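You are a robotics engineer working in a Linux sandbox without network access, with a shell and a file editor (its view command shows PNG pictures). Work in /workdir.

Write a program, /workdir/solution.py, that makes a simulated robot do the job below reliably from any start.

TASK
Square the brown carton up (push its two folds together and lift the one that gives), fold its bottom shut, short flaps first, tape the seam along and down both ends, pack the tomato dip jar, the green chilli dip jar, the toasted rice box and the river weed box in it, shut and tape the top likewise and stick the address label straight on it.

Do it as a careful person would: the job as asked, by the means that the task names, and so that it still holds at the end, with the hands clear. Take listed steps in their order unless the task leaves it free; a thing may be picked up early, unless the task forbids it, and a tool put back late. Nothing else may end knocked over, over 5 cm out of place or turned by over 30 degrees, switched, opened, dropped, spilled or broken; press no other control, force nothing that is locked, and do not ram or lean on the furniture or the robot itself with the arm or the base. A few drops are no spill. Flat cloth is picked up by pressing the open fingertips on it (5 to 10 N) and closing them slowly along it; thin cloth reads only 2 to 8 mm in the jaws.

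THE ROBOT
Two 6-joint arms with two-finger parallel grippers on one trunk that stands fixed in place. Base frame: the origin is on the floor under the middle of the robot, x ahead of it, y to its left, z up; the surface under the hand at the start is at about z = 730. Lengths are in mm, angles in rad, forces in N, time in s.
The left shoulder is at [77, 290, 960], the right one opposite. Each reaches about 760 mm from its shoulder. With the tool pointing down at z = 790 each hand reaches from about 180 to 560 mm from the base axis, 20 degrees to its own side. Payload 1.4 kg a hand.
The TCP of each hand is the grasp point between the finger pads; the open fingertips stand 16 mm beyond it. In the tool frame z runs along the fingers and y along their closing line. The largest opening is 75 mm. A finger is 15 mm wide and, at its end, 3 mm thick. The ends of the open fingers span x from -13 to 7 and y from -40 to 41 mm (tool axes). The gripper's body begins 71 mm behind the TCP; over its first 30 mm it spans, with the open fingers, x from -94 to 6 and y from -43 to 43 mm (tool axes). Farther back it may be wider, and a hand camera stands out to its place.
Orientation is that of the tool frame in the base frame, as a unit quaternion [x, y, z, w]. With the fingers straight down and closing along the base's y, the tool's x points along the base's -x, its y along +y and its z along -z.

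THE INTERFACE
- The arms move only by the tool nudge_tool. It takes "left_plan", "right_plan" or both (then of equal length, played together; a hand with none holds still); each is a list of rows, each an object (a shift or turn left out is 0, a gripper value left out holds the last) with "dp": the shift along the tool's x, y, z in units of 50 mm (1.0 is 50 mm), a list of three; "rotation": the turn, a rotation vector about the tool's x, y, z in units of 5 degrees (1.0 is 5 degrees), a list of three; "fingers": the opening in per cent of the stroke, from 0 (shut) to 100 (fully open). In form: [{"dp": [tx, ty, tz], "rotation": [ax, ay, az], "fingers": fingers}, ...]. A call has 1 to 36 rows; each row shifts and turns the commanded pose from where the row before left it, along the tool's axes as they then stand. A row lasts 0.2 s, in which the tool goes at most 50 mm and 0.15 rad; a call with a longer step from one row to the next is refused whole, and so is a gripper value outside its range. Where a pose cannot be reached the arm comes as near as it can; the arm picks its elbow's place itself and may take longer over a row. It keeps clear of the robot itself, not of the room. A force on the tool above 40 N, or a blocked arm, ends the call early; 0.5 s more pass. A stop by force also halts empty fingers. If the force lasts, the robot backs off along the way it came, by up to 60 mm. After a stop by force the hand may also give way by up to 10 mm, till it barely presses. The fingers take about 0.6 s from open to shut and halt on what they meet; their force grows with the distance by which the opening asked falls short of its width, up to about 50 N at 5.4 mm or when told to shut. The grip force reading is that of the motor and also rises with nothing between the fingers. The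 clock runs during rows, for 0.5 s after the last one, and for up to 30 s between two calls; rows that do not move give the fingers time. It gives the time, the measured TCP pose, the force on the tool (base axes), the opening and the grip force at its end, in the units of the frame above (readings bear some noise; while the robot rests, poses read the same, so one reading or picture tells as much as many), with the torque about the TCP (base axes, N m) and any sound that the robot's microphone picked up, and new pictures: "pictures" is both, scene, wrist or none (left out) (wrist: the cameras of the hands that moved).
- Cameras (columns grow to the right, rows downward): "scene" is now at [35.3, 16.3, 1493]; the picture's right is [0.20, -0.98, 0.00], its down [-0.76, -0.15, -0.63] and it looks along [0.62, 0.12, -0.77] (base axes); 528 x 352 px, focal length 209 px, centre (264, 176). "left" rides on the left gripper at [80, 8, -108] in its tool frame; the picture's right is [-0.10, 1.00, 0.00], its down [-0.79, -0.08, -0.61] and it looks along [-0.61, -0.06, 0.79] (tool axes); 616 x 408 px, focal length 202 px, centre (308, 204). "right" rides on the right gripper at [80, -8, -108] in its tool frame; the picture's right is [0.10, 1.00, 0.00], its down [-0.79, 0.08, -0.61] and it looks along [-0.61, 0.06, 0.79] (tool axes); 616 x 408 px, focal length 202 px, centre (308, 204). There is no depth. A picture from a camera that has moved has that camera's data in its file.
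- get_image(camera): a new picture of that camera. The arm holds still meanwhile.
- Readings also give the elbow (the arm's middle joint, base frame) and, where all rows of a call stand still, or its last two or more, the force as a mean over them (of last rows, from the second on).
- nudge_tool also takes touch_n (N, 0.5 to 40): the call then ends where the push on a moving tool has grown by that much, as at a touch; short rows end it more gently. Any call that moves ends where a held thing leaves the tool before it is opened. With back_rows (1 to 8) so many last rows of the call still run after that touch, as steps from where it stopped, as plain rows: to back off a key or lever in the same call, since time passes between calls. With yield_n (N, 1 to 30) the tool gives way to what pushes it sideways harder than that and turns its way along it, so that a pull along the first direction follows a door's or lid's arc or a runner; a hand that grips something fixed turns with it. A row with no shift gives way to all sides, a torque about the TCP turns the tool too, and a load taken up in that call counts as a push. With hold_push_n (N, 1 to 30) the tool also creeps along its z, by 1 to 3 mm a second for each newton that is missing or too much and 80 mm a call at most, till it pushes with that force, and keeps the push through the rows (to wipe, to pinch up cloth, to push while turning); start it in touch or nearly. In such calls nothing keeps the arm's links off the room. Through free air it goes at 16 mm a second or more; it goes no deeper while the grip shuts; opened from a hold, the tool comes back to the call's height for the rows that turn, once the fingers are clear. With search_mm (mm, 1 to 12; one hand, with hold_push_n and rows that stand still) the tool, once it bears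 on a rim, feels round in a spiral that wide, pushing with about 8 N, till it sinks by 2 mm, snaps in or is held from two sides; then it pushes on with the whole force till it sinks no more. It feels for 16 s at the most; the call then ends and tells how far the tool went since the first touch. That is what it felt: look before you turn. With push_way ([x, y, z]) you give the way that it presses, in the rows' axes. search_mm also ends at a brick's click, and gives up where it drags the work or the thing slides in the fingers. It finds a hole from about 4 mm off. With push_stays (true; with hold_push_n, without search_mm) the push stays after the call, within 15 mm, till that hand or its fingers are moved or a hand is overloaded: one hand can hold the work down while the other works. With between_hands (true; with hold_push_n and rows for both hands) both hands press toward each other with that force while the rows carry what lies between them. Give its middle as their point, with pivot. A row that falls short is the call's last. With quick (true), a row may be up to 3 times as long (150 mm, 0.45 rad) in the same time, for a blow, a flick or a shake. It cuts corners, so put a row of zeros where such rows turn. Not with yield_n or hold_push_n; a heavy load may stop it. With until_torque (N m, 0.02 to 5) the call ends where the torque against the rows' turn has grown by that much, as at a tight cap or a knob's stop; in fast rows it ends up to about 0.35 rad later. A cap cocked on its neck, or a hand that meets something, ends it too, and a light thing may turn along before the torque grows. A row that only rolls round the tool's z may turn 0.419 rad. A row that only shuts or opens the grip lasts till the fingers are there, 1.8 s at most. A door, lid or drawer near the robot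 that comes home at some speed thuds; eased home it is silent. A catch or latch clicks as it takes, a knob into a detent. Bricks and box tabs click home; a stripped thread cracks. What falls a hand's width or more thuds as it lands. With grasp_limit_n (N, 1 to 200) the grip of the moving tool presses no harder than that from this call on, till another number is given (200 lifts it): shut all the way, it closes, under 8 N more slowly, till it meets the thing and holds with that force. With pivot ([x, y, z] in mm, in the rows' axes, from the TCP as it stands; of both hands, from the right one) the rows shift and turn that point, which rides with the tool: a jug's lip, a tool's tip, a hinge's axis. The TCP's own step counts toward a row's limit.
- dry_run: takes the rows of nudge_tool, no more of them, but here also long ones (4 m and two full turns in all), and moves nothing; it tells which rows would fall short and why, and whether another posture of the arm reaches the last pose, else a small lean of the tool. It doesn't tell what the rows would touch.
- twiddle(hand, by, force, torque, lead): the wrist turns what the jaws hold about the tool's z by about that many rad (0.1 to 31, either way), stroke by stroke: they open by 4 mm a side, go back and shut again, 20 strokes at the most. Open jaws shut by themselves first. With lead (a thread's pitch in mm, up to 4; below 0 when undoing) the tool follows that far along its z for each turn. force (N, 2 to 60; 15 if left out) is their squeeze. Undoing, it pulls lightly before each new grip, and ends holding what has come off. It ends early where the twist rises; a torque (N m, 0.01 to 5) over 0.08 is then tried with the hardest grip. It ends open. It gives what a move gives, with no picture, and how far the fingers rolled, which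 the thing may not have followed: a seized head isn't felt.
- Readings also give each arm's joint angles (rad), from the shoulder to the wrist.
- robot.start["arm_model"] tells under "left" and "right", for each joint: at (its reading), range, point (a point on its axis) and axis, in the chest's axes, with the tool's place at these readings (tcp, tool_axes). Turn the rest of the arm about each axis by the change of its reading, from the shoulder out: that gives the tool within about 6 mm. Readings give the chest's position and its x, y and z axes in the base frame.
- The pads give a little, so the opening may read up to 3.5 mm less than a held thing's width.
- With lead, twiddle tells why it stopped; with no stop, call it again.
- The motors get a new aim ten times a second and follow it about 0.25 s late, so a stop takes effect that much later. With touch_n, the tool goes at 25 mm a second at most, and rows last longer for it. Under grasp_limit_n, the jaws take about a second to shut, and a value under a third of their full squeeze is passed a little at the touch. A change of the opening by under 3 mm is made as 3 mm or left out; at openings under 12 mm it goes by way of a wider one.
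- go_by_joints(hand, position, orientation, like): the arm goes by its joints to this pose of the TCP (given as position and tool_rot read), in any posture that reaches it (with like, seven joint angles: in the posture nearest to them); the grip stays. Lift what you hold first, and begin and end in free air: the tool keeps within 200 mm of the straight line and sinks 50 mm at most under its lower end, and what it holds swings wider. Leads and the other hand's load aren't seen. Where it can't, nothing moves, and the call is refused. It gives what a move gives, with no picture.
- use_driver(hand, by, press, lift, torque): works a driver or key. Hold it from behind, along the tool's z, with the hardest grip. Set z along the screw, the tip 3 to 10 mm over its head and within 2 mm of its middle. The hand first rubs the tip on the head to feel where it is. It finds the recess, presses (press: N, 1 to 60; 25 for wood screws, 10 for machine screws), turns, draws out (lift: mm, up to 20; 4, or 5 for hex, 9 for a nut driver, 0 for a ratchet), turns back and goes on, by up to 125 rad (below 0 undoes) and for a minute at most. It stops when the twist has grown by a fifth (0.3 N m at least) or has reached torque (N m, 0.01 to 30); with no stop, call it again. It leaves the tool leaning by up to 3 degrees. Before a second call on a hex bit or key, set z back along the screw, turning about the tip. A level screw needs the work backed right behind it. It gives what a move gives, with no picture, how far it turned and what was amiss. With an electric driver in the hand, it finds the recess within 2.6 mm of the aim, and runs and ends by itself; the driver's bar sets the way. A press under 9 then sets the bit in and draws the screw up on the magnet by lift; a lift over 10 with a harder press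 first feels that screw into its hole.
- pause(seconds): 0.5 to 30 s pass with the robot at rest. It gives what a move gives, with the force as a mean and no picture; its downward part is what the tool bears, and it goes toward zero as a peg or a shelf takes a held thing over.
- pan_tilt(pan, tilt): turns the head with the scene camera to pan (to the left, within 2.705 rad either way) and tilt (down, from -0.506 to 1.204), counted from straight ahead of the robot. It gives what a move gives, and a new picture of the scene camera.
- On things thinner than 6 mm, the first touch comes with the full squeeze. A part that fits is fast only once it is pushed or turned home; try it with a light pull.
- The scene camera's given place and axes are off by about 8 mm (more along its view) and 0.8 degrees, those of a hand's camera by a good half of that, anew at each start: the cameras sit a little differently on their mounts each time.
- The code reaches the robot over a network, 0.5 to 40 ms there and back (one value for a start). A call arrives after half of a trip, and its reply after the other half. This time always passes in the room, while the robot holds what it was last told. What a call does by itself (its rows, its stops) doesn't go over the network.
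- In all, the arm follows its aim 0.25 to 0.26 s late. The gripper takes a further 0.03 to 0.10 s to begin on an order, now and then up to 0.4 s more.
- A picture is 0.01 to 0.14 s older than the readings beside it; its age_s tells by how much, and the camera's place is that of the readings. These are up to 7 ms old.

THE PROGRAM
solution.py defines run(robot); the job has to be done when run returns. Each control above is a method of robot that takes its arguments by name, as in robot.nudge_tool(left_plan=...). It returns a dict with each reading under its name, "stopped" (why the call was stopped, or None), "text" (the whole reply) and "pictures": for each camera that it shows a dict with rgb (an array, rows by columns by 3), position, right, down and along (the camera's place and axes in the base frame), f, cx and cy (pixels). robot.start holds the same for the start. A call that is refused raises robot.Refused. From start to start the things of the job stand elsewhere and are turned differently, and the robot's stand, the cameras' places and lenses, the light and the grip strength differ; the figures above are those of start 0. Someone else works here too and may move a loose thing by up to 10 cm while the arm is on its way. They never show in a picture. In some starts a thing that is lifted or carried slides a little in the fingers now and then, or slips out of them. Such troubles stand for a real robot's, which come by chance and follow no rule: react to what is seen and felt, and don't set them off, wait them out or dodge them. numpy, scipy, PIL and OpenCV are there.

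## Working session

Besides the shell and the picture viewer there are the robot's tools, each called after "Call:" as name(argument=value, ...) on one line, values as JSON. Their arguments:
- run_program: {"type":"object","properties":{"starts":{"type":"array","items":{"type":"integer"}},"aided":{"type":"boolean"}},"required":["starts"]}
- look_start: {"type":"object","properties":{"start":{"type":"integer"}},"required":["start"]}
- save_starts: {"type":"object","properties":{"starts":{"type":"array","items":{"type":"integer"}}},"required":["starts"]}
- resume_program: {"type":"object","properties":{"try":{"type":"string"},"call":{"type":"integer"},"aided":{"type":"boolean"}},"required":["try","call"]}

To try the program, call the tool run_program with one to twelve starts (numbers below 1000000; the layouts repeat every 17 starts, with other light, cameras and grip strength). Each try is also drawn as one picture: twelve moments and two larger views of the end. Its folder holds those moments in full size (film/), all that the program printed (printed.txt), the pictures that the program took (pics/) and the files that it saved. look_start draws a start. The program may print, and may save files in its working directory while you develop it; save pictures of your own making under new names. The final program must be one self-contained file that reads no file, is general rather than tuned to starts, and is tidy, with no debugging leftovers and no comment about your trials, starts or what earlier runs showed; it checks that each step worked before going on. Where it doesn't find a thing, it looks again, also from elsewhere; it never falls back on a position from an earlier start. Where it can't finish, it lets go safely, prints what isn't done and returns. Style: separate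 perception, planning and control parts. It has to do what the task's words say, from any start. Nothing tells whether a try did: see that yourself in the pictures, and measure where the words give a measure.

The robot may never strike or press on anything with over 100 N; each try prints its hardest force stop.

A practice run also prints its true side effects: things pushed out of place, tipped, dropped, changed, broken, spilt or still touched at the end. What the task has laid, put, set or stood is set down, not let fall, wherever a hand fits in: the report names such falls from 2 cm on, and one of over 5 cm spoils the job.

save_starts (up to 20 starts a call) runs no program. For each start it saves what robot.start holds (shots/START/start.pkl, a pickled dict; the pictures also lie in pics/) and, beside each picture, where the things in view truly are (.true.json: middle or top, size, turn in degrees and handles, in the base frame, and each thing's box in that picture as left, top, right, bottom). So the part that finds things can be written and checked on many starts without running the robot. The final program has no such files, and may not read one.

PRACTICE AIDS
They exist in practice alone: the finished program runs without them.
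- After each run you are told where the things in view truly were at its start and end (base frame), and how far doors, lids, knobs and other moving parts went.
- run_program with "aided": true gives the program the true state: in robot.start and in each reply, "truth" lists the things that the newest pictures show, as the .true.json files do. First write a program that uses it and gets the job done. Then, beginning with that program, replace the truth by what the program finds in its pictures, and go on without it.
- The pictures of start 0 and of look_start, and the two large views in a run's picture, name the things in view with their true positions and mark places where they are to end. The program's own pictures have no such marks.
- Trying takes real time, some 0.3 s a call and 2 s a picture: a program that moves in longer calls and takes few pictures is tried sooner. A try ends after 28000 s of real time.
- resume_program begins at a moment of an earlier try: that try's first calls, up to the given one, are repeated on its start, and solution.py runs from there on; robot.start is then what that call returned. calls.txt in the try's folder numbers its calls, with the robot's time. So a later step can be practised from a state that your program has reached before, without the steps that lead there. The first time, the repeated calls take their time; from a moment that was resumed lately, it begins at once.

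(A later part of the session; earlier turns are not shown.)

```bash
cd /workdir; cat src/60_job.py
```

```text
# ======================================================================
# The job
# ======================================================================

class Job(Hands):
    """The steps of the job. Each can be begun anew after trouble."""
    ATTEMPTS = 8

    def __init__(self, rig):
        super().__init__(rig)
        self.place = self.pitches = self.gun_home = self.slope = None
        self.attempt = self.squarings = 0

    @property
    def carton(self):
        return self.world["carton"]

    @property
    def gun(self):
        return self.world["tape gun"]

    def survey(self):
        """Find everything, and calibrate the arms and the cameras on it."""
        self.world.put(Thing("surroundings", [block((100, 900), (-900, 900), (0, 90)),
                                              block((690, 900), (-900, 900), (0, 400))]))
        self.park(self.left, self.right)
        first, views = self.eyes.find_table(), []
        if "carton" not in self.world.things:
            self.seek(Carton())
        for arm in (self.right, self.left):
            postures = self.plan.lookouts(arm, Planner.flat_frame(self.carton.pose).p, 11, (250, 400), 50)
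            while postures:
                q = postures.pop(int(np.argmin([np.abs(q - arm.q_goal).max() for q in postures])))
                try:
                    self.go(arm, q, 0)
                except Trouble:
                    continue
                views.append(self.rig.look(arm.name))
            self.park(arm)
        if not self.eyes.calibrate(first, views):
            raise Trouble("the cameras could not be calibrated")
        view = self.rig.look("scene")
        self.world.set_table(Table(view))
        for kind in (Gun(), Label(), *GOODS):
            if kind.name not in self.world.things:
                self.seek(kind)
            elif not self.eyes.fit([view], self.world[kind.name], leeway(2, 2), 8):
                self.locate(self.world[kind.name])
        self.place = self.plan.work_place()

    def seek(self, kind):
        """Look all over the table, with both hands' cameras, for a thing that has not been seen yet."""
        for arm, side in ((self.left, 1), (self.right, -1)):
            for q in self.plan.lookouts(arm, self.world.table.pose((-100, 200 * side, 0)), 3, (280, 420), 50):
                self.go(arm, q)
                if self.eyes.discover(self.rig.look(arm.name), kind):
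                    return self.park(arm)
            self.park(arm)
        raise Trouble(f"the {kind.name} was not found")

    # ---------------------------------------------------------------- making room

    def clear(self, rooms, better_not=()):
        """Take the goods out of some rooms, if possible to places outside further ones too. Tells whether all are out."""
        self.eyes.refresh()
        for _ in range(10):
            inside = [good for good in self.world.goods() if good.gap(rooms) < 0]
            if not (any(self.carry(good, self.plan.move_away, rooms, better_not) for good in inside)
                    or any(self.get_at(good, rooms) for good in inside)):
                return not inside
        return False

    def clear_work_place(self, place):
        rooms = self.plan.work_room(place)
        if not (self.clear(rooms) or self.clear(rooms[:1], rooms)):
            raise Trouble("the work place could not be cleared")

    def get_at(self, good, rooms):
        """Make it easier to take a good: take a neighbour away, or pull it nearer. Tells whether there was a way."""
        around = [*rooms, Solid(good.pose, (190, 190, 400), True)]
        for other in sorted(self.world.goods(), key=lambda other: norm(other.pose.p - good.pose.p))[1:]:
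            if other.gap(around[-1:]) < 0 and self.carry(other, self.plan.move_away, around):
                return True
        if good.fallen:
            return self.carry(good, self.plan.lay_handier, rooms)
        return isinstance(good, Packet) and self.pull(good)

    def pull(self, thing):
        """Drag a thing nearer by a fingertip. Tells whether there was a way."""
        def plan(thing):
            arm, touch, _ = chosen = best_of(self.plan.pulls(thing), f"reach the {thing.name}")
            return chosen, lambda thing: {arm: Go(touch.pose(thing.pose, 30 * Z), 0)}

        if not self.plan.pulls(thing):
            return False
        thing, (arm, touch, goal) = self.approach(thing.name, plan)
        self.drag(thing.pose, goal, {arm: touch}, thing.DRAGGING)
        return bool(self.locate(thing.at(goal), arm))

    def fetch(self, good, choice, *details):
        """Pick a good up with the hold that a choice gives for it. Returns its hand and its goal, or None if there is no choice."""
        def plan(now):
            chosen = first if now is good else choice(now, *details)
            if not chosen:
                raise Trouble(f"no way was found to take the {good.name}")
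            return chosen, lambda now: {chosen[0].arm: Go(chosen[0].hover(now.pose), chosen[0].opening)}

        first = choice(good, *details)
        if not first:
            return None
        seen, (hold, goal) = self.approach(good.name, plan)
        self.pick(seen, hold)
        return hold.arm, goal

    def carry(self, good, choice, *details):
        """Put a good elsewhere on the table. Tells whether the choice gave a way to do so."""
        fetched = self.fetch(good, choice, *details)
        return fetched and self.locate(self.set_down(*fetched), fetched[0])

    def make_room(self):
        """Drag the flat carton to where both hands can square it, with the goods out of their way."""
        def here():
            return Planner.flat_frame(self.carton.pose)

        def squaring_room(frame):
            return [solid.placed(frame) for solid in self.plan.squaring_room()]

        work_room, far_room = self.plan.work_room(self.place), self.plan.far_room(self.place)
        self.locate(self.carton)
        for _ in range(3):
            if self.plan.fold_pitches(here()):
                far = any(good.gap(far_room) < 0 for good in self.world.goods())
                return far and self.clear(far_room + squaring_room(here()), work_room)
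            goal, haste = self.plan.squaring_place()
            if not self.clear(Planner.swept_room(here(), goal, haste) + squaring_room(goal), work_room):
                raise Trouble("no room could be made for squaring the carton")
            for _ in range(6):
                if self.plan.fold_pitches(here()) or np.all(np.less(here().gap(goal), (4, 0.03))):
                    break
                self.drag_carton(goal, haste)
        raise Trouble("the flat carton could not be brought to a place where it can be squared")

    def drag_carton(self, goal, haste):
        def plan(carton):
            start = Planner.flat_frame(carton.pose)
            length, angle = start.gap(goal)
            end = slide(start, goal, np.minimum(1, min(0.65 / (angle + 1e-3), 1 / haste if length > 40 else 1)), haste)
            touches = self.plan.carton_drag(start, end)
            return (touches, end), lambda carton: {
                arm: Go(touch.pose(Planner.flat_frame(carton.pose), 30 * Z), 0) for arm, touch in touches.items()}
        carton, (touches, end) = self.approach("carton", plan)
        self.drag(Planner.flat_frame(carton.pose), end, touches, 4.0)
        self.locate(carton.at(end * Planner.flat_frame(carton.pose).inverse() * carton.pose), self.left, self.right)

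    # ---------------------------------------------------------------- squaring and standing

    def square_up(self):
        if self.carton.shear < 15:
            self.make_room()
            self.open_up()
        if self.carton.shear < 80:
            self.overbend()

    def take_folds(self, fold, height):
        """Bring a fingertip of each hand against its fold; a function of the shear tells where the right one is."""
        def folds(carton):
            return Folds(Planner.flat_frame(carton.pose), (self.left, self.right), self.pitches, height)

        def plan(carton):
            self.pitches = self.plan.fold_pitches(Planner.flat_frame(carton.pose)) or self.pitches
            return None, lambda carton: folds(carton).legs((-192, 18), fold(carton.shear) + (13, 22))

        carton, _ = self.approach("carton", plan, spread=Carton.LOOSE if self.carton.shear > 8 else leeway(10, 6))
        hands, place = folds(carton), fold(carton.shear)
        self.move_all(hands.legs((-192, -1), place + (13, 0), -1.5 * Z, -1.5 * Z), speed=30)
        (_, low), (_, high) = hands.tips()
        self.move_all(hands.legs((-179, low), (place[0], high), 1.5 * (X - Z), -1.5 * (X + Z)), speed=30)
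        return hands

    def open_up(self):
        """Push the flat carton's folds together and lift the right one."""
        def push(rise, force):
            """Have the right fold where it is when its wall has risen by that angle."""
            place = fold + Carton.WIDTH * vec(cos(rise) - 1, sin(rise) - sin(Carton.FLAT))
            way = unit(vec(foot[0] - place[0], 0, (foot[1] - place[1]) * np.interp(rise, (50, 80), (1, 0))))
            self.bear(hands.legs(foot, place, -force * way[0] * X - Z, force * way), speed=80)

        def gave():
            return fold[0] - foot[0] - norm(np.subtract(*hands.tips())) > 6

        hands = self.take_folds(lambda shear: vec(179, 5), (None, 11.0, 8.5)[self.squarings % 3])
        foot, fold = hands.tips()
        self.squarings += 1
        push(Carton.FLAT, 3.5)
        push(7, 10)
        for rise, force in ((8, 13), (14, 13), (22, 12), (30, 10), (36, 9), (43, 8)):
            push(rise, force if gave() else 13 + min(self.squarings, 5))
        if not gave():
            for rise, force in ((30, 4), (15, 3), (3, 1)):
                push(rise, force)
            raise Trouble("the fold did not give")
        for rise, force in ((55, 7), (70, 5), (85, 3.5), (65, 1.5), (45, 0), (30, 0)):
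            push(rise, force)
        self.move_all(hands.legs((-205, 25), (165, 105), 0 * Z, 0 * Z), speed=80)
        self.see_shear(35, 20, 50, Carton.FLAT)
        if self.carton.shear < 15:
            raise Trouble("the carton fell flat again")

    def overbend(self):
        """Bend the walls of the half open carton beyond square, so that they spring back to it.

        The left hand holds the carton till they stand upright; from there the right one presses it on the table."""
        hands = self.take_folds(Folds.hook, Folds.HOOK)
        foot = hands.tips()[0]
        for shear in np.linspace(self.carton.shear, 88, 4)[1:]:
            self.bear(hands.legs(foot, Folds.hook(shear), 3.5 * X - Z, -3.5 * X - 1.5 * Z), speed=80)
        self.bear(hands.legs(foot, Folds.hook(92), -Z, -2.5 * X - 8 * Z), speed=80)
        self.world.put(self.carton.folded(shear=92))
        self.move(self.left, [hands.leg(-1, place, 0 * Z) for place in Planner.FOLD_WAYS[-1][-2:]])
        self.park(self.left)
        for shear in (105, 120, 133):
            self.bear({self.right: hands.leg(1, Folds.hook(shear), -X - 7 * Z)}, speed=80)
        self.rig.call("pause", seconds=4)
        self.bear({self.right: hands.leg(1, Folds.hook(125) + (0, 3), 0 * Z)}, speed=80)
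        self.move(self.right, [hands.leg(1, Folds.hook(shear) + (0, 140 - shear)) for shear in (115, 90)], speed=60)
        self.see_shear(90, 70, 50)
        if self.carton.shear < 80:
            raise Trouble("the carton did not stay square")

    def see_shear(self, *shears):
        """Take the hands away and see how far the carton stays open, the likeliest shear being named first."""
        self.world.put(self.carton.folded(shear=shears[0]))
        self.park(self.left, self.right)
        self.eyes.find_carton_among([self.carton.folded(shear=shear) for shear in shears])
        self.locate(self.carton, self.left, spread=Carton.LOOSE)

    def set_up(self, end):
        """Stand the carton at the work place with an end up."""
        for _ in range(6):
            upward = self.carton.pose.R[2, 1] * Carton.ENDS[end]
            if upward > 0.7:
                self.clear_work_place(self.place)
                return self.bring_to_place(end, self.place, (14, 0.1))
            if upward < -0.7:
                self.tip_over()
            else:
                self.clear(self.plan.work_room(self.place)[:1], self.plan.work_room(self.place))
                if self.plan.upend(self.carton, end, self.place):
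                    self.upend(end)
                else:
                    self.slide_carton(0 * X, self.plan.upending_place(end, self.place))
        raise Trouble(f"the carton does not stand with its {end} up")

    def upend(self, end):
        """Take the lying carton by its upper long flap and stand it with that end up."""
        def entry(carton, wall, hold, bend):
            return Pose((carton.flap(wall, end) * hold.pose).p, (carton.flap(wall, end, bend) * hold.pose).R)

        def plan(carton):
            chosen = self.plan.upend(carton, end, self.place)
            if not chosen:
                raise Trouble("no way was found to stand the carton up")
            wall, hold, bend, _ = chosen
            return chosen, lambda carton: {hold.arm: Go(entry(carton, wall, hold, bend).backed(hold.way_in), hold.opening)}

        carton, (wall, hold, bend, goal) = self.approach("carton", plan, spread=Carton.LOOSE)
        arm = hold.arm
        self.move(arm, entry(carton, wall, hold, bend), speed=80)
        self.move(arm, Go((carton.flap(wall, end, bend) * hold.pose).moved(8 * Z), 30), speed=60)
        self.grip_card(hold)
        self.move(arm, [carton.at(Planner.upending(carton, end, goal, part)).flap(wall, end, bend * max(0, 1 - 3 * part))
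                        * hold.pose for part in np.linspace(0.1, 0.9, 9)], speed=120)
        self.stand(carton.at(goal).folded({(wall, end): 0}), wall, end, hold)

    def tip_over(self):
        """Lay the upturned carton on its far wall."""
        self.lead_pinched(Planner.PINCH_AT, self.plan.tipping, hanging=(2, 3, 4))

    def slide_carton(self, at, goal):
        self.lead_pinched(at, lambda carton: carton.pose.towards(goal, np.linspace(0, 1, 3)))

    def lead_pinched(self, at, way, hanging=()):
        """Lead the carton between a fingertip of each hand through the poses that a way gives for it."""
        def legs(frame, gap=0, force=0, lift=0):
            ways = {arm: -np.sign(touch.point[0]) * frame.R[:, 0] for arm, touch in touches.items()}
            return {arm: Go(touch.pose(frame, -gap * ways[arm]), 0, force * ways[arm] + lift * Z, touch.tip)
                    for arm, touch in touches.items()}

        def plan(carton):
            touches.update(self.plan.pinch(at, way(carton)))
            return None, lambda carton: legs(carton.pose, 30)

        touches, force = {}, Planner.PINCH
        carton, _ = self.approach("carton", plan, spread=Carton.LOOSE)
        frames = way(carton)
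        self.move_all(legs(carton.pose), speed=50)
        self.bear(legs(carton.pose, 0, force))
        for i in range(1, len(frames.p)):
            self.move_all(legs(frames[i], 0, force, Carton.WEIGHT / 2 * (i in hanging)), speed=40, rest=3 * (i in hanging))
        self.bear(legs(frames[-1]))
        self.move_all(legs(frames[-1], 35), speed=80)
        self.locate(self.world.put(carton.at(frames[-1].moved(3 * Z * bool(hanging)))), spread=Carton.LOOSE)

    def stand(self, carton, wall, end, hold):
        """Lower the carton, held by a flap, to where it is to stand, and let it go."""
        self.world.put(carton)
        self.move(hold.arm, carton.flap(wall, end) * hold.pose, speed=50)
        self.move(hold.arm, hold.arm.goal.moved(max(0, -hold.arm.lag[2] - 2) * Z), speed=80)
        self.rig.settle(hold.arm, within=3.5, tries=2)
        self.release(Hold(hold.arm, hold.pose, 30, 60))
        self.locate(carton, hold.arm, spread=Carton.LOOSE)

    def bring_to_place(self, end, place, slack):
        """Take the standing carton to a place, unless it is there but for some slack (mm and rad)."""
        goal = self.carton.standing(place, end)
        for leniency in (1, 1.2, 1.5, 2):
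            if np.all(np.less(self.carton.pose.gap(goal), leniency * vec(*slack))):
                return
            self.clear_work_place(place)
            if self.world.packed or min(self.carton.flaps[wall, end] for wall in Carton.long_walls(end)) > 20:
                self.slide_carton(20 * Carton.ENDS[end] * Y, goal)
            else:
                self.carry_by_flap(end, goal)
        raise Trouble("the carton could not be brought to the work place")

    def keep_in_place(self, end, place=None, turn=0.2):
        """Bring the carton back if it has strayed far, or at all after trouble."""
        self.bring_to_place(end, place or self.place, (14, min(turn, 0.1)) if self.attempt else (28, turn))

    def carry_by_flap(self, end, goal):
        def plan(carton):
            wall, hold = chosen = self.plan.shift(end, goal)
            return chosen, lambda carton: {hold.arm: Go(hold.hover(carton.flap(wall, end)), hold.opening)}

        carton, (wall, hold) = self.approach("carton", plan, spread=Carton.LOOSE)
        self.move(hold.arm, carton.flap(wall, end) * hold.pose, speed=80)
        self.grip_card(hold)
        self.move(hold.arm, [(carton.at(carton.pose.towards(goal, part)).flap(wall, end) * hold.pose).moved(22 * Z)
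                             for part in np.linspace(0, 1, 4)], speed=100)
        self.stand(carton.at(goal), wall, end, hold)
```

```bash
cd /workdir; cat src/35_plans.py
```

```text
class Touch:
    """A fingertip on a point of a thing. The point is in the thing's frame, the tool's R in the room's."""

    def __init__(self, point, R, tip):
        self.point, self.R, self.tip = point, R, tip

    def pose(self, frame, shift=0):
        return tip_pose(frame(self.point) + shift, self.R, self.tip)


class Hold:
    """A grip on a thing: the tool's pose in the thing's frame, and the opening and the length of the way in."""

    def __init__(self, arm, pose, opening, way_in):
        self.arm, self.pose, self.opening, self.way_in = arm, pose, opening, way_in

    def hover(self, frame):
        return (frame * self.pose).backed(self.way_in)

    def settled(self, part):
        """The grip after the thing has turned some part of the way to lie flush between the pads."""
        closing = self.pose.R[:, 1]
        turn = cross(closing, unit(closing * (1, 1, 0)))
        return Pose(self.pose.p, exp_rot(part * turn) @ self.pose.R)


class Folds:
    """Both hands at the lying carton's left (-1) and right (1) fold. Places are along and above its flat frame."""
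    HOOK = 22.0

    def __init__(self, frame, arms, pitches, height):
        self.frame, self.heights = frame, {-1: None, 1: height}
        self.arms, self.pitches = dict(zip((-1, 1), arms)), dict(zip((-1, 1), pitches))

    @staticmethod
    def hook(shear):
        """Where one finger lies on the half open carton while the other one is behind its upper right fold."""
        return vec(-21, 7) + Carton.WIDTH * vec(cos(shear), sin(shear))

    def leg(self, side, place, push=None):
        leg = Planner.fold_tool(self.frame, side, self.pitches[side], *place, self.heights[side])
        leg.push = None if push is None else self.frame.R @ push
        return leg

    def legs(self, left, right, left_push=None, right_push=None):
        return {self.arms[-1]: self.leg(-1, left, left_push), self.arms[1]: self.leg(1, right, right_push)}

    def tips(self):
        return np.array([self.frame.local(arm.pose(self.leg(side, (0, 0)).at))[::2] for side, arm in self.arms.items()])


def aims(arm, point, pitches, swings=range(-45, 46, 15), rolls=range(-120, 121, 20)):
    """Orientations of a tool near a point, counted from the plane that the arm works in."""
    pitch, swing, roll = grid(pitches, swings, rolls)
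    return down(heading(point - arm.model.chain.base), pitch) @ rx(swing) @ rz(roll)


def slipperiness(R, way):
    """A cost for pushing along a way with so much lean that the fingers' smooth edges touch, and not their pads."""
    x, _, z = np.moveaxis(apply(np.swapaxes(R, -1, -2), way), -1, 0)
    return 4 * np.maximum(0, -0.05 - x) + 6 * np.maximum(0, x - z + 0.3)


def slide(start, goal, part, haste=1.0):
    """Poses part of the way along the table from a start to goals. Haste lets the shift outrun the turn."""
    turn = wrap(heading(goal.R[..., 0]) - heading(start.R[:, 0]))
    return Pose(start.p + (goal.p - start.p) * np.minimum(1, part * haste)[..., None], rz(part * turn) @ start.R)


def through(knots):
    """For rows of four knots, sixteen steps that lead straight from knot to knot."""
    return np.column_stack([np.interp(np.arange(16) / 5, range(4), row) for row in np.eye(4)]) @ knots


def rising_ways(low, high, up, random, n=2500):
    """Rows of tool poses from a low one to a high one. Each shifts, rises, turns, and tilts an axis of the tool at its own times."""
    tilt = unit(cross(low.R @ up, high.R @ up) + 1e-9) * np.arccos(np.clip(up @ low.R.T @ high.R @ up, -1, 1))
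    turn = log_rot(exp_rot(-tilt) @ high.R @ low.R.T)
    parts = np.sort(random.uniform(-0.5, 1.5, (n, 2, 4)).clip(0, 1), 1)
    via = low.p + parts[..., [0, 0, 1]] * (high.p - low.p)
    via[..., :2] += random.normal(size=(n, 2, 2)) * random.choice((0, 0, 50, 120), (n, 2, 1))
    via[..., 2] += random.choice((0, 0, 0, 30, 60, 100), (n, 2))
    via[::3, 1, :2] = via[::3, 0, :2]
    steps = through(np.hstack([np.tile([*low.p, 0, 0], (n, 1, 1)), np.dstack([via, parts[..., 2:]]), np.tile([*high.p, 1, 1], (n, 1, 1))]))
    turns = turn - 2 * np.pi * unit(turn + 1e-9) * (norm(turn) > 1.2) * (random.random((n, 1, 1)) < 0.3)
    return Pose(steps[..., :3], exp_rot(steps[..., 4:] * tilt) @ exp_rot(steps[..., 3:4] * turns) @ low.R)


def winding_ways(start, goal, random, n=2500):
    """Rows of postures from a start to a goal. Each joint moves at its own times, and strays a little."""
    via = start + np.sort(random.uniform(-0.2, 1.2, (n, 2, 6)).clip(0, 1), 1) * (goal - start)
    via += random.normal(size=(n, 1, 6)) * random.choice((0.1, 0.2, 0.3), (n, 1, 1))
    return through(np.hstack([np.tile(start, (n, 1, 1)), via, np.tile(goal, (n, 1, 1))]))


class Planner:
    """Chooses places for things, and ways for the hands that are within reach and free."""
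    PARKS = {"left": Pose((230, 430, 1000), down(20, 20)), "right": Pose((130, -560, 1000), down(-70, 20))}

    def __init__(self, world, left, right):
        self.world, self.left, self.right = world, left, right

    def other(self, arm):
        return self.left if arm is self.right else self.right

    def space(self, arm, opening=None, put=(), touch=(), skip=(), other="as it is", **options):
        """An arm's room, with some things put elsewhere, some to be touched and some left out."""
        things = {**self.world.things, **{thing.name: thing for thing in put}}
        left_out = [*skip, *[thing.name for thing in touch]]
        return Space(arm.model, arm.opening if opening is None else opening,
                     [solid for name, thing in things.items() if name not in left_out for solid in thing.solids()],
                     [solid for thing in touch for solid in thing.solids()],
                     self.other(arm).balls() if isinstance(other, str) else other, arm.held, **options)

    def retreat(self, arm):
        """The pose to which a hand best draws back from whatever it may be touching."""
        back, up = grid((0, 40, 80), (0, 40, 80, 140))
        ends, space = arm.goal.backed(back[:, None]).moved(up[:, None] * Z), self.space(arm)
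        q, margin = arm.model.inverse(Pose.stack([arm.goal.moved(part * (ends.p - arm.goal.p)) for part in (0.2, 0.5, 1)], 1))
        return ends[np.argmax(np.minimum(space.clearance(q), 25).sum(1) - (back + up) / 50 - 1000 * (margin.min(1) < 0))]

    def carrying_ways(self, arm, goal):
        """Rows of postures by which a hand may take what it holds to a posture.

        Those come first that keep it low, level and well over the table the most, where a fall would do no harm."""
        (thing, hold), model, random = arm.holds, arm.model, np.random.default_rng(0)
        start, end = model.forward(arm.q_goal), model.forward(goal)
        order = 1 if start.p[2] <= end.p[2] else -1
        by_tool, margin = model.inverse(rising_ways(*(start, end)[::order], hold.pose.R[2], random)[:, ::order])
        by_joints = winding_ways(arm.q_goal, goal, random)
        q = np.vstack([by_tool, by_joints])
        margin = np.vstack([margin, model.inverse(model.forward(by_joints))[1]])
        q = q[(margin.min(1) >= min(0.05, margin[0, 0], margin[0, -1])) & (np.abs(np.diff(q, axis=1)).max((1, 2)) < 0.9)]
        poses = model.forward(q) * hold.pose.inverse()
        middle = poses(thing.BALANCE)
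        height = middle[..., 2] - middle[..., [0, -1], 2].min(1, keepdims=True)
        harm = 1 + np.abs(height) / 40 + 6 * np.arccos(poses.R[..., 2, 2].clip(-1, 1))
        harm += np.clip(norm((middle - model.chain.base)[..., :2]) - 540, 0, 160) / 10
        inset = self.world.table.inset(middle)
        harm = harm * np.interp(inset, (0, 250), (4, 1)) + np.clip(50 - inset, 0, 80) / 5
        length, angle = poses[:, :-1].gap(poses[:, 1:])
        return q[np.argsort(((length + 60 * angle) * (harm[:, :-1] + harm[:, 1:])).sum(1))]

    def lookouts(self, arm, point, count, distances, room, side=None):
        """Postures from which a hand's camera sees a point, if need be from one side, as unlike each other as can be."""
        random, n = np.random.default_rng(0), 1500 + 400 * count
        slant = np.column_stack([random.uniform(-1.3, 0.4, n), random.uniform(-1.3, 1.3, n), np.ones(n)])
        slant = slant if side is None else side + Z + random.uniform(-0.8, 0.8, (n, 1)) * cross(side, Z)
        eye = point + unit(slant) * random.uniform(*distances, (n, 1))
        R = axes(point - eye, vec(1, 0.01, 0.02)) @ rz(random.uniform(0, 360, n)) @ rx(-random.uniform(10, 28, n))
        R = R if side is None else R @ ry(random.uniform(-30, 30, n))
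        demand = Demand(self.space(arm), [Pose(eye, R) * arm.model.mount().inverse()], room, 0.15)
        merits = demand.merits()
        q = demand.q[merits >= (1 if merits.max() >= 1 else 0.4), 0]
        if not len(q):
            return []
        weights = vec(1.5, 1.5, 1.5, 1, 1, 0.6)
        picks = [np.argmin(norm((q - (arm.q_goal if count == 1 else q.mean(0))) * weights))]
        while len(picks) < count:
            picks.append(np.argmax(norm((q[:, None] - q[picks]) * weights).min(1)))
        return list(q[picks])

    def press(self, arm, point, frames, space):
        """A shut fingertip that presses down on a point of a thing, in each of the thing's frames."""
        R = aims(arm, frames[0](point), range(0, 81, 10))
        touch = Touch(point, R, foremost(R, -Z))
        poses = [touch.pose(frames[0], 30 * Z)] + [touch.pose(frame) for frame in frames]
        cost = 0.8 * (1 + R[:, 2, 2]) + slipperiness(R, -Z)
        return [(Touch(point, R[row], touch.tip[row]), score) for row, score in ranked([Demand(space, poses, 10)], cost)]

    # ---------------------------------------------------------------- places for the carton

    def work_place(self):
        """Where the carton stands for the work, with room to turn it over: x runs along it to the right, y away from the robot."""
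        x, y, yaw = grid(range(470, 541, 5), range(-200, -99, 5), (-47, -50, -53, -56))
        places = on_table(x, y, yaw)[:, None]
        foot = places(np.column_stack(grid((-108, 0, 108), (-78, 78), (20,))))
        sweep = places(np.column_stack(grid((-118, 0, 118), (-90, 40, 125), (20,))))
        fixed = self.world.solids("table", "carton", *[good.name for good in GOODS])
        cost = np.hypot(1.5 * (x - 487), y + 130) + np.abs(yaw + 50) * 4
        cost += 4 * np.maximum(0, 15 - self.world.table.inset(foot).min(1))
        cost += 2 * np.maximum(0, 20 - distance(fixed, sweep).min(1))
        return places[np.argmin(cost), 0]

    @staticmethod
    def place_of(carton):
        return on_table(*carton.pose.p[:2], heading(carton.pose.R[:, 0]))

    def work_room(self, place):
        """The room that goods have to leave free for the standing carton, and for taking up the gun."""
        return [block((-128, 128), (-100, 150), (0, 200)).placed(place),
                block((-230, 130), (-150, 130), (0, 200)).placed(self.world["tape gun"].pose), *self.far_room(place)]

    @staticmethod
    def far_room(place):
        """The room in which goods would be out of reach behind the standing carton."""
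        return [block((545, 900), (-700, -10), (TABLE, TABLE + 200)), block((-128, 128), (90, 170), (0, 200)).placed(place)]

    @staticmethod
    def flat_frame(carton_pose):
        """The frame on the table under the flat carton's middle."""
        return on_table(*carton_pose(75 * X)[:2], heading(carton_pose.R[:, 0]))

    FOLD_HEIGHTS, FOLD_LEANS = {-1: 3.0, 1: 9.6}, {-1: 30, 1: 24}
    FOLD_WAYS = {-1: ((-192, 30), (-192, 3), (-180, 3), (-205, 25), (-280, 100)),
                 1: ((192, 30), (192, 9), (165, 105), (-5, 165), (-115, 105))}

    @staticmethod
    def fold_tool(frame, side, pitch, x, z, height=None):
        """A waypoint with a fingertip's corner before the left (-1) or the right (1) fold.

        The hand leans, and is so far open that the corner is at that height while the other finger is on the table."""
        R = rx(pitch) @ rz(-6 * side) @ ry(side * Planner.FOLD_LEANS[side]) @ axes(-Z, -Y)
        opening = np.max((height or Planner.FOLD_HEIGHTS[side]) / np.abs(R[..., 2, 1])) - 6
        opening *= opening > 3
        corner = vec(6.5, side * (opening / 2 + 3), 16)
        return Go(frame * tip_pose(vec(x, -10, z), R, corner), opening, at=corner)

    def squaring_room(self):
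        """The room that the carton and the hands need while it is squared, in the flat frame."""
        legs = [self.fold_tool(Pose(), side, pitch, *place)
                for side, way in self.FOLD_WAYS.items() for place in way for pitch in (0, 8)]
        balls = np.vstack([Cloud(hand_balls(leg.opening) + (0, 0, 0, 10)).placed(leg.to).balls for leg in legs])
        return [block((-188, 188), (-131, 131), (0, 200)), block((-250, 0), (-131, 131), (60, 200)),
                Cloud(balls[balls[:, 2] - balls[:, 3] < 80])]

    @staticmethod
    def swept_room(start, goal, haste):
        """The room that the flat carton sweeps on its way."""
        return [block((-188, 188), (-131, 131), (0, 200)).placed(slide(start, goal, np.array(part), haste))
                for part in np.linspace(0.1, 1, 10)]

    def fold_demands(self, frames, pitches, skip):
        return [Demand(self.space(arm, 8 + 8 * side, touch=[World.TOP], skip=skip, other=None, free_balls=FINGER_BALLS),
                       [self.fold_tool(frames, side, pitch, *place).to for place in self.FOLD_WAYS[side]], 10, 0.15)
                for arm, side, pitch in zip((self.left, self.right), (-1, 1), pitches)]

    @staticmethod
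    def flap_room(frame):
        """How much farther from the robot the carton lies than a hand needs to get at its near flaps."""
        return frame.p[..., 0] - 414 - (heading(frame.R[..., 0]) + 90)

    def fold_pitches(self, frame):
        """How far each hand pitches forward to square the carton where it lies, or None if it cannot."""
        pitch_left, pitch_right = grid((0, 8, 16), (0, 8, 16))
        demands = self.fold_demands(frame, (pitch_left, pitch_right), ["carton"])
        if self.flap_room(frame) > 0 and self.world.table.inset(frame(vec((-200, -30, 0), (200, -30, 0)))).min() > 0:
            for row, score in ranked(demands, (pitch_left + pitch_right) / 100):
                if score > 0.25:
                    return pitch_left[row], pitch_right[row]
        return None

    def squaring_place(self):
        """The flat frame at which to square the carton, and the haste of the way there."""
        carton, goods = self.world["carton"], self.world.goods()
        start = self.flat_frame(carton.pose)
        x, y, yaw, haste, pitch = grid(range(380, 541, 15), range(-280, -59, 15), range(-111, -68, 7), (1, 3), (0, 8))
        goals = on_table(x, y, yaw)
        outline = start.local(carton.pose(carton.outline()))
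        fixed = self.world.solids("table", "carton", *[good.name for good in goods])
        rooms = self.squaring_room()
        room, gaps = np.full(len(x), 50.0), [good.gap(rooms, goals.inverse() * good.pose) for good in goods]
< truncated lines 265-296 >
...m)):
                    best.append((min(merit, score) - cost[i] / 300, {self.left: left, self.right: right}))
        return best_of(best, "drag the carton")[0]

    # ---------------------------------------------------------------- holding the carton by a flap

    @staticmethod
    def flap_grips(along, slant, flip, depth=53.0):
        """Tool poses in a flap's frame, with the fingers astride it and pointing at its hinge but for a slant."""
        return Pose(np.stack(np.broadcast_arrays(along, depth, 0.0), -1), rz(slant) @ axes(-Y, X) @ rz(flip))

    @staticmethod
    def upending(carton, end, goal, part):
        """The carton on its way from lying to standing with an end up.

        Its lowest edge is carried to its place and set down while the carton hangs in balance; then it rolls over that edge."""
        sign, carried = Carton.ENDS[end], min(1, part / 0.6)
        upper = np.sign(carton.pose.R[2, 2])
        edge = vec(0, sign * (TABLE - goal.p[2]), -upper * Carton.HALF[2])
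        turn = wrap(heading(goal.R[:, 0]) - heading(carton.pose.R[:, 0]))
        R = rz(turn * carried) @ carton.pose.R @ rx(90 * sign * upper * part)
        point = carton.pose(edge) + (goal(edge) - carton.pose(edge)) * carried + 15 * sin(180 * carried) * Z
        return Pose(point, R) * Pose(-edge)

    def stopovers(self, place):
        """Free places for the standing carton round the work place, the nearest first."""
        x, y, yaw = grid((-80, -40, -20, 0, 40), (-60, -25, 0, 25, 60), (-70, 0, 25, 50))
        places = Pose(place.p + np.column_stack([x, y, 0 * x]), rz(yaw) @ place.R)
        foot = places[:, None](np.column_stack(grid((-108, -54, 0, 54, 108), (-78, 0, 78), (20,))))
        leaning = places[:, None](np.column_stack(grid((-108, -54, 0, 54, 108), (-115, -78, 0, 78), (50,))))
        room = np.minimum(distance(self.world.solids("table", "carton"), np.hstack([foot, leaning])).min(1) - 10,
                          self.world.table.inset(foot).min(1) - 2)
        beyond = distance(self.world.solids("table", "carton"), places[:, None](np.column_stack(grid(range(-108, 109, 27), (105, 130), (20,)))))
        order = np.argsort(np.hypot(x, y) + np.abs(yaw) + 2 * np.clip(10 - beyond.min(1), 0, 30))
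        return [places[i] for i in order if room[i] > 0]

    def upend(self, carton, end, place):
        """The way to take the lying carton by its upper long flap and stand it with that end up.

        It is the wall, the hold in the flap's frame, the flap's bend at the start, and the goal; or None."""
        options = []
        wall = max(("front", "back"), key=lambda name: carton.flap(name, end, 0).p[2])
        along, slant, flip, bend = grid(range(-45, 46, 15), range(-70, 71, 10), (0, 180), (-12, -20, -28, -35))
        bend, grips = np.minimum(bend, carton.flaps[wall, end]), self.flap_grips(along, slant, flip)
        entry = Pose((carton.flap(wall, end) * grips).p, (carton.flap(wall, end, bend) * grips).R)
        for arm in (self.left, self.right):
            demand = Demand(self.space(arm, 70, put=[carton], other=None), [entry.backed(back) for back in (55, 25, 0)], 8, 0.15)
            cost = -bend / 150 + np.abs(along) / 300 + np.abs(slant) / 500
            found = [(row, score) for row, score in ranked([demand], cost, 500) if score + cost[row] > 0.25]
            rows, merit = np.array([row for row, _ in found], int), np.array([score for _, score in found])
            for k, stop in enumerate(self.stopovers(place) * bool(found)):
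                goal = carton.standing(stop, end)
                way = [carton.at(self.upending(carton, end, goal, part)).flap(wall, end, bend[rows] * max(0, 1 - 3 * part))
                       * grips[rows] for part in (0, 0.15, 0.3, 0.6, 0.8)]
                final = carton.at(goal).flap(wall, end, 0) * grips[rows]
                demand = Demand(self.space(arm, 26, skip=[carton.name], other=None), way + [final, final.backed(60)], 12, 0.15)
                options += [(score - 0.3 * (k > 0) - k / 200, wall, Hold(arm, grips[rows[i]], 70, 55), bend[rows[i]], goal)
                            for i, score in ranked([demand], -merit)]
        return best_of(options, "stand the carton up") if options else None

    def upending_place(self, end, place):
        """The nearest free pose for the lying carton from which it can be stood up."""
        carton, others = self.world["carton"], self.world.solids("table", "carton")
        dx, dy, turn = grid((20,), (-110, -70, 0, 50), (-15, 0, 15))
        goals = Pose(carton.pose.p + np.column_stack([dx, dy, 0 * dx]), rz(turn) @ carton.pose.R)
        balls = carton.balls(carton.pose)
        gap = (distance(others, goals[:, None](balls[:, :3])) - balls[:, 3]).min(1)
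        for i in np.argsort(np.abs(dy) + 4 * np.abs(turn) + 20 * np.maximum(0, 8 - gap)):
            if (dy[i] or turn[i]) and self.upend(carton.at(goals[i]), end, place):
                return goals[i]
        raise Trouble("no way was found to stand the carton up")

    PINCH, PINCH_AT = 5.0, vec(0, -21, -38)
    TIPPING = ((0, 0, 0), (20, 5, 0), (39, 10, 0), (50, 0, 10), (50, 25, 0), (58, 55, 0), (66, 80, 0), (78, 95, 0), (90, 100, -3))

    def tipping(self, carton):
        """The poses through which the upturned carton goes from standing to lying on its far wall.

        It turns between two fingertips: first by its weight, as it is lifted, and then on its far edge, as it is lowered.
        A step is its angle, the fingertips' way from the robot, and its height over the table."""
        angle, away, height = vec(*self.TIPPING).T
        R, place = carton.pose.R @ rx(-angle), self.place_of(carton)
        depth = apply(R, self.PINCH_AT - (0, 123.5, Carton.HALF[2]))[:, 2]
        axis = carton.pose(self.PINCH_AT) * (1, 1, 0) + np.outer(away, place.R[:, 1]) + np.outer(TABLE + depth + height, Z)
        return Pose(axis, R) * Pose(-self.PINCH_AT)

    def pinch(self, at, frames):
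        """A fingertip of each hand on an end wall of the carton, which goes through some poses."""
        carton, touches, half = self.world["carton"], {}, len(frames.p) // 2
        for arm, side in ((self.right, 1), (self.left, -1)):
            point, way = at + side * Carton.HALF[0] * X, -side * carton.pose.R[:, 0]
            R = aims(arm, carton.pose(point), range(0, 81, 8), range(-48, 49, 8), range(-120, 121, 10))
            R = R[apply(np.swapaxes(R, 1, 2), way)[:, 0] > 0.08]
            touch = Touch(point, R, foremost(R, way))
            demands = [Demand(self.space(arm, 0, touch=[carton.at(frames[i])], other=None),
                              [touch.pose(frames[i], back * side * frames[i].R[:, 0]) for back in (0, 35 * (i <= 0))], 8, 0.2)
                       for i in (0, half // 2, half, 3 * half // 2, -1)]
            leading = [arm.model.leading(touch.pose(frames[i]), self.PINCH * way, touch.tip) for i in (0, half, -1)]
            demands.append(Demand(Space(arm.model, 0, []), leading, 5, 0.08))
            row = choose("pinch the carton", demands, leading[0].gap(touch.pose(frames[0]))[0] / 200 + slipperiness(R, way))
            touches[arm] = Touch(point, R[row], touch.tip[row])
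        return touches

    def shift(self, end, goal):
        """The wall and the hold by which to carry the carton by a flap of an end to a goal."""
        carton, options = self.world["carton"], []
        along, slant, flip = grid((-30, 0, 30), range(-70, 71, 10), (0, 180))
        grips = self.flap_grips(along, slant, flip)
        for wall in Carton.HINGE:
            way = [carton.at(carton.pose.towards(goal, part)).flap(wall, end) * grips for part in (0, 0.5, 1)]
            for arm in (self.left, self.right) * bool(abs(carton.flaps[wall, end]) < 25):
                demands = [Demand(self.space(arm, 40, other=None), [way[0].backed(55), way[0]], 8),
                           Demand(self.space(arm, 40, skip=[carton.name], other=None),
                                  [pose.moved(20 * Z) for pose in way] + [way[-1].backed(55)])]
                options += [(score - 0.1 * (wall in ("left", "right")), wall, Hold(arm, grips[row], 40, 55))
                            for row, score in ranked(demands, np.abs(along) / 200 + np.abs(slant) / 500)]
        return best_of(options, "carry the carton")

    # ---------------------------------------------------------------- the goods

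    @staticmethod
    def good_grips(good):
        """Tool poses in a good's frame, and what each costs."""
        height = 2 * good.shape[0].half[2]
        if good.fallen:
            yaw, pitch = grid((68, 90, 112, 248, 270, 292), (-125, -90, -60, -45, 45, 60, 90, 125))
            return Pose(np.tile((height - 7) * Z, (len(yaw), 1)), down(yaw, pitch)).backed(5), np.abs(cos(yaw)) / 2
        if isinstance(good, Jar):
            yaw, pitch, along, lean = grid(range(0, 360, 15), (-30, -20, -10, 0, 15, 30, 45, 55, 62), (0,), (0,))
        else:
            yaw, pitch, along, lean = grid((90, 270), (-30, -20, -10, 0, 15, 30, 40, 48, 55), (-24, -12, 0, 12, 24),
                                           (-14, -7, 0, 7, 14))
        place = np.stack([0 * yaw, along, height - 4 + 0 * yaw], -1)
        return Pose(place, ry(lean) @ down(yaw, pitch)), np.abs(pitch) / 150 + np.abs(along) / 120 + np.abs(lean) / 30

    @staticmethod
    def openings(good):
        """The openings with which a hand may come at a good, each with its cost."""
        return (75, 0), (2 * good.shape[0].half[0] + 14, 0.1)

    def pick_demand(self, good, arm, poses, opening):
        space = self.space(arm, opening, touch=[World.TOP], skip=[good.name], other=None)
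        return Demand(space, [poses.backed(70), poses.backed(35), poses, poses.moved(30 * Z)], 10, 0.2)

    def picks(self, good, arm, count):
        """The best few holds of a hand on a good, each with its score."""
        grips, cost = self.good_grips(good)
        poses, found = good.pose * grips, []
        for opening, penalty in self.openings(good):
            lowest = poses.p[:, 2] + 16 * poses.R[:, 2, 2] - opening / 2 * np.abs(poses.R[:, 2, 1]) - TABLE
            found += [(Hold(arm, grips[row], opening, 70), score) for row, score in
                      ranked([self.pick_demand(good, arm, poses, opening)], np.where(lowest > 3, cost + penalty, np.inf), count)]
        return sorted(found, key=lambda pair: -pair[1])[:count]

    def free_spots(self, good, rooms, better_not, stance=Pose()):
        """Poses on the table for a good, clear of all else and of some rooms, and what each costs."""
        table = self.world.table
        step, turns = (35, range(-180, 180, 24)) if good.fallen else (15, range(-90, 91, 30))
        x, y, turn = grid(np.arange(34 - table.half[0], 120, step), np.arange(table.half[1] - 34, -table.half[1], -step), turns)
        spots = Pose(table.pose(np.column_stack([x, y, 0 * x])), rz(turn) @ good.upright().pose.R) * stance
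        gap = np.minimum(good.gap(self.world.solids("table", good.name), spots) - 8, good.gap(rooms, spots) - 4)
        keep = (gap > 0) & (table.inset(spots[:, None](good.shape[0].vertices())).min(1) > 8)
        spots, gap = spots[keep], gap[keep]
        cost = norm(spots.p - good.pose.p) / 800 + np.maximum(0, 15 - gap) / 60 + np.abs(turn[keep]) / 900
        return spots, cost + 0.8 * (good.gap(better_not, spots) < 4)

    def move_away(self, good, rooms, better_not=()):
        """A hold on a good and a pose for it outside some rooms, or None if no hand can take it there."""
        return self.carry(good, *self.free_spots(good, rooms, better_not))

    def lay_handier(self, jar, rooms):
        """A hold on a lying jar, and a way to lay it from which it is easier to stand up: near, free, and its lid half to the arm."""
        spots, costs = self.free_spots(jar, rooms, (), Jar.LYING)
        reach = [(spots.p - arm.model.chain.base) * (1, 1, 0) for arm in (self.left, self.right)]
        costs += np.min([np.abs(0.5 + (unit(way) * spots.R[..., 2]).sum(1)) + np.abs(norm(way) - 400) / 80 for way in reach], 0)
        costs += np.maximum(0, 80 - jar.gap(self.world.solids("table", jar.name), spots)) / 50
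        return self.carry(jar, spots, costs)

    def carry(self, good, spots, costs):
        """The best hold on a good and the best of some poses to take it to, or None."""
        best = []
        for arm in (self.left, self.right):
            for hold, merit in self.picks(good, arm, 16 if good.fallen else 5):
                poses = spots * hold.settled(0.5)
                space = self.space(arm, min(hold.opening, 64), touch=[World.TOP], skip=[good.name], other=None)
                demand = Demand(space, [poses.moved(30 * Z), poses, poses.backed(60)], 12, 0.3)
                best += [(score + merit, hold, spots[row]) for row, score in ranked([demand], costs)]
        return max(best, key=lambda option: option[0])[1:] if best else None

    def pulls(self, thing):
        """Ways to drag a thing nearer that is too far away to be gripped: a score, a hand, its touch, and the goal."""
        dx, dy = grid(range(-120, 121, 20), range(-120, 121, 20))
        shifts, solids, options = np.column_stack([dx, dy, 0 * dx]), self.world.solids("table", thing.name), []
        gap = np.min([thing.gap(solids, thing.pose.moved(part * shifts)) - 12 * part for part in (0.25, 0.5, 0.75, 1)], 0)
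        shifts = shifts[(gap > min(0, thing.gap(solids)) - 3) & (np.hypot(dx, dy) > 30)
                        & (self.world.table.inset(thing.pose.p + shifts) > 50)]
        for arm in (self.left, self.right):
            reach = norm((thing.pose.p + shifts - arm.model.chain.base)[:, :2])
            nearer = np.nonzero(reach < norm((thing.pose.p - arm.model.chain.base)[:2]) - 25)[0]
            for i in nearer[np.argsort(reach[nearer])[:4]]:
                point = thing.pulling_point(unit(shifts[i]) @ thing.pose.R)
                goal, space = thing.pose.moved(shifts[i]), self.space(arm, 0, touch=[thing], other=None)
                options += [(score - reach[i] / 100, arm, touch, goal)
                            for touch, score in self.press(arm, point, [thing.pose, goal], space)]
        return options

    def carton_aside(self, jar):
        """A free pose for the standing carton that leaves a fallen jar beside it more room, or None."""
        carton = self.world["carton"]
        dx, dy = grid(range(-20, 41, 20), range(-120, 121, 20))
        goals = carton.pose.moved(np.column_stack([dx, dy, 0 * dx]))
        balls, others = carton.balls(carton.pose), self.world.solids("table", "carton", jar.name)
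        free = (distance(others, goals[:, None](balls[:, :3])) - balls[:, 3]).min(1) > -5
        free &= self.world.table.inset(goals.p) > 120
        room = jar.gap(carton.solids(), carton.pose * goals.inverse() * jar.pose)
        best = np.argmax(np.where(free, np.minimum(room, 100) - np.hypot(dx, dy) / 4, -np.inf))
        return goals[best] if free[best] and room[best] > jar.gap(carton.solids()) + 25 else None
```

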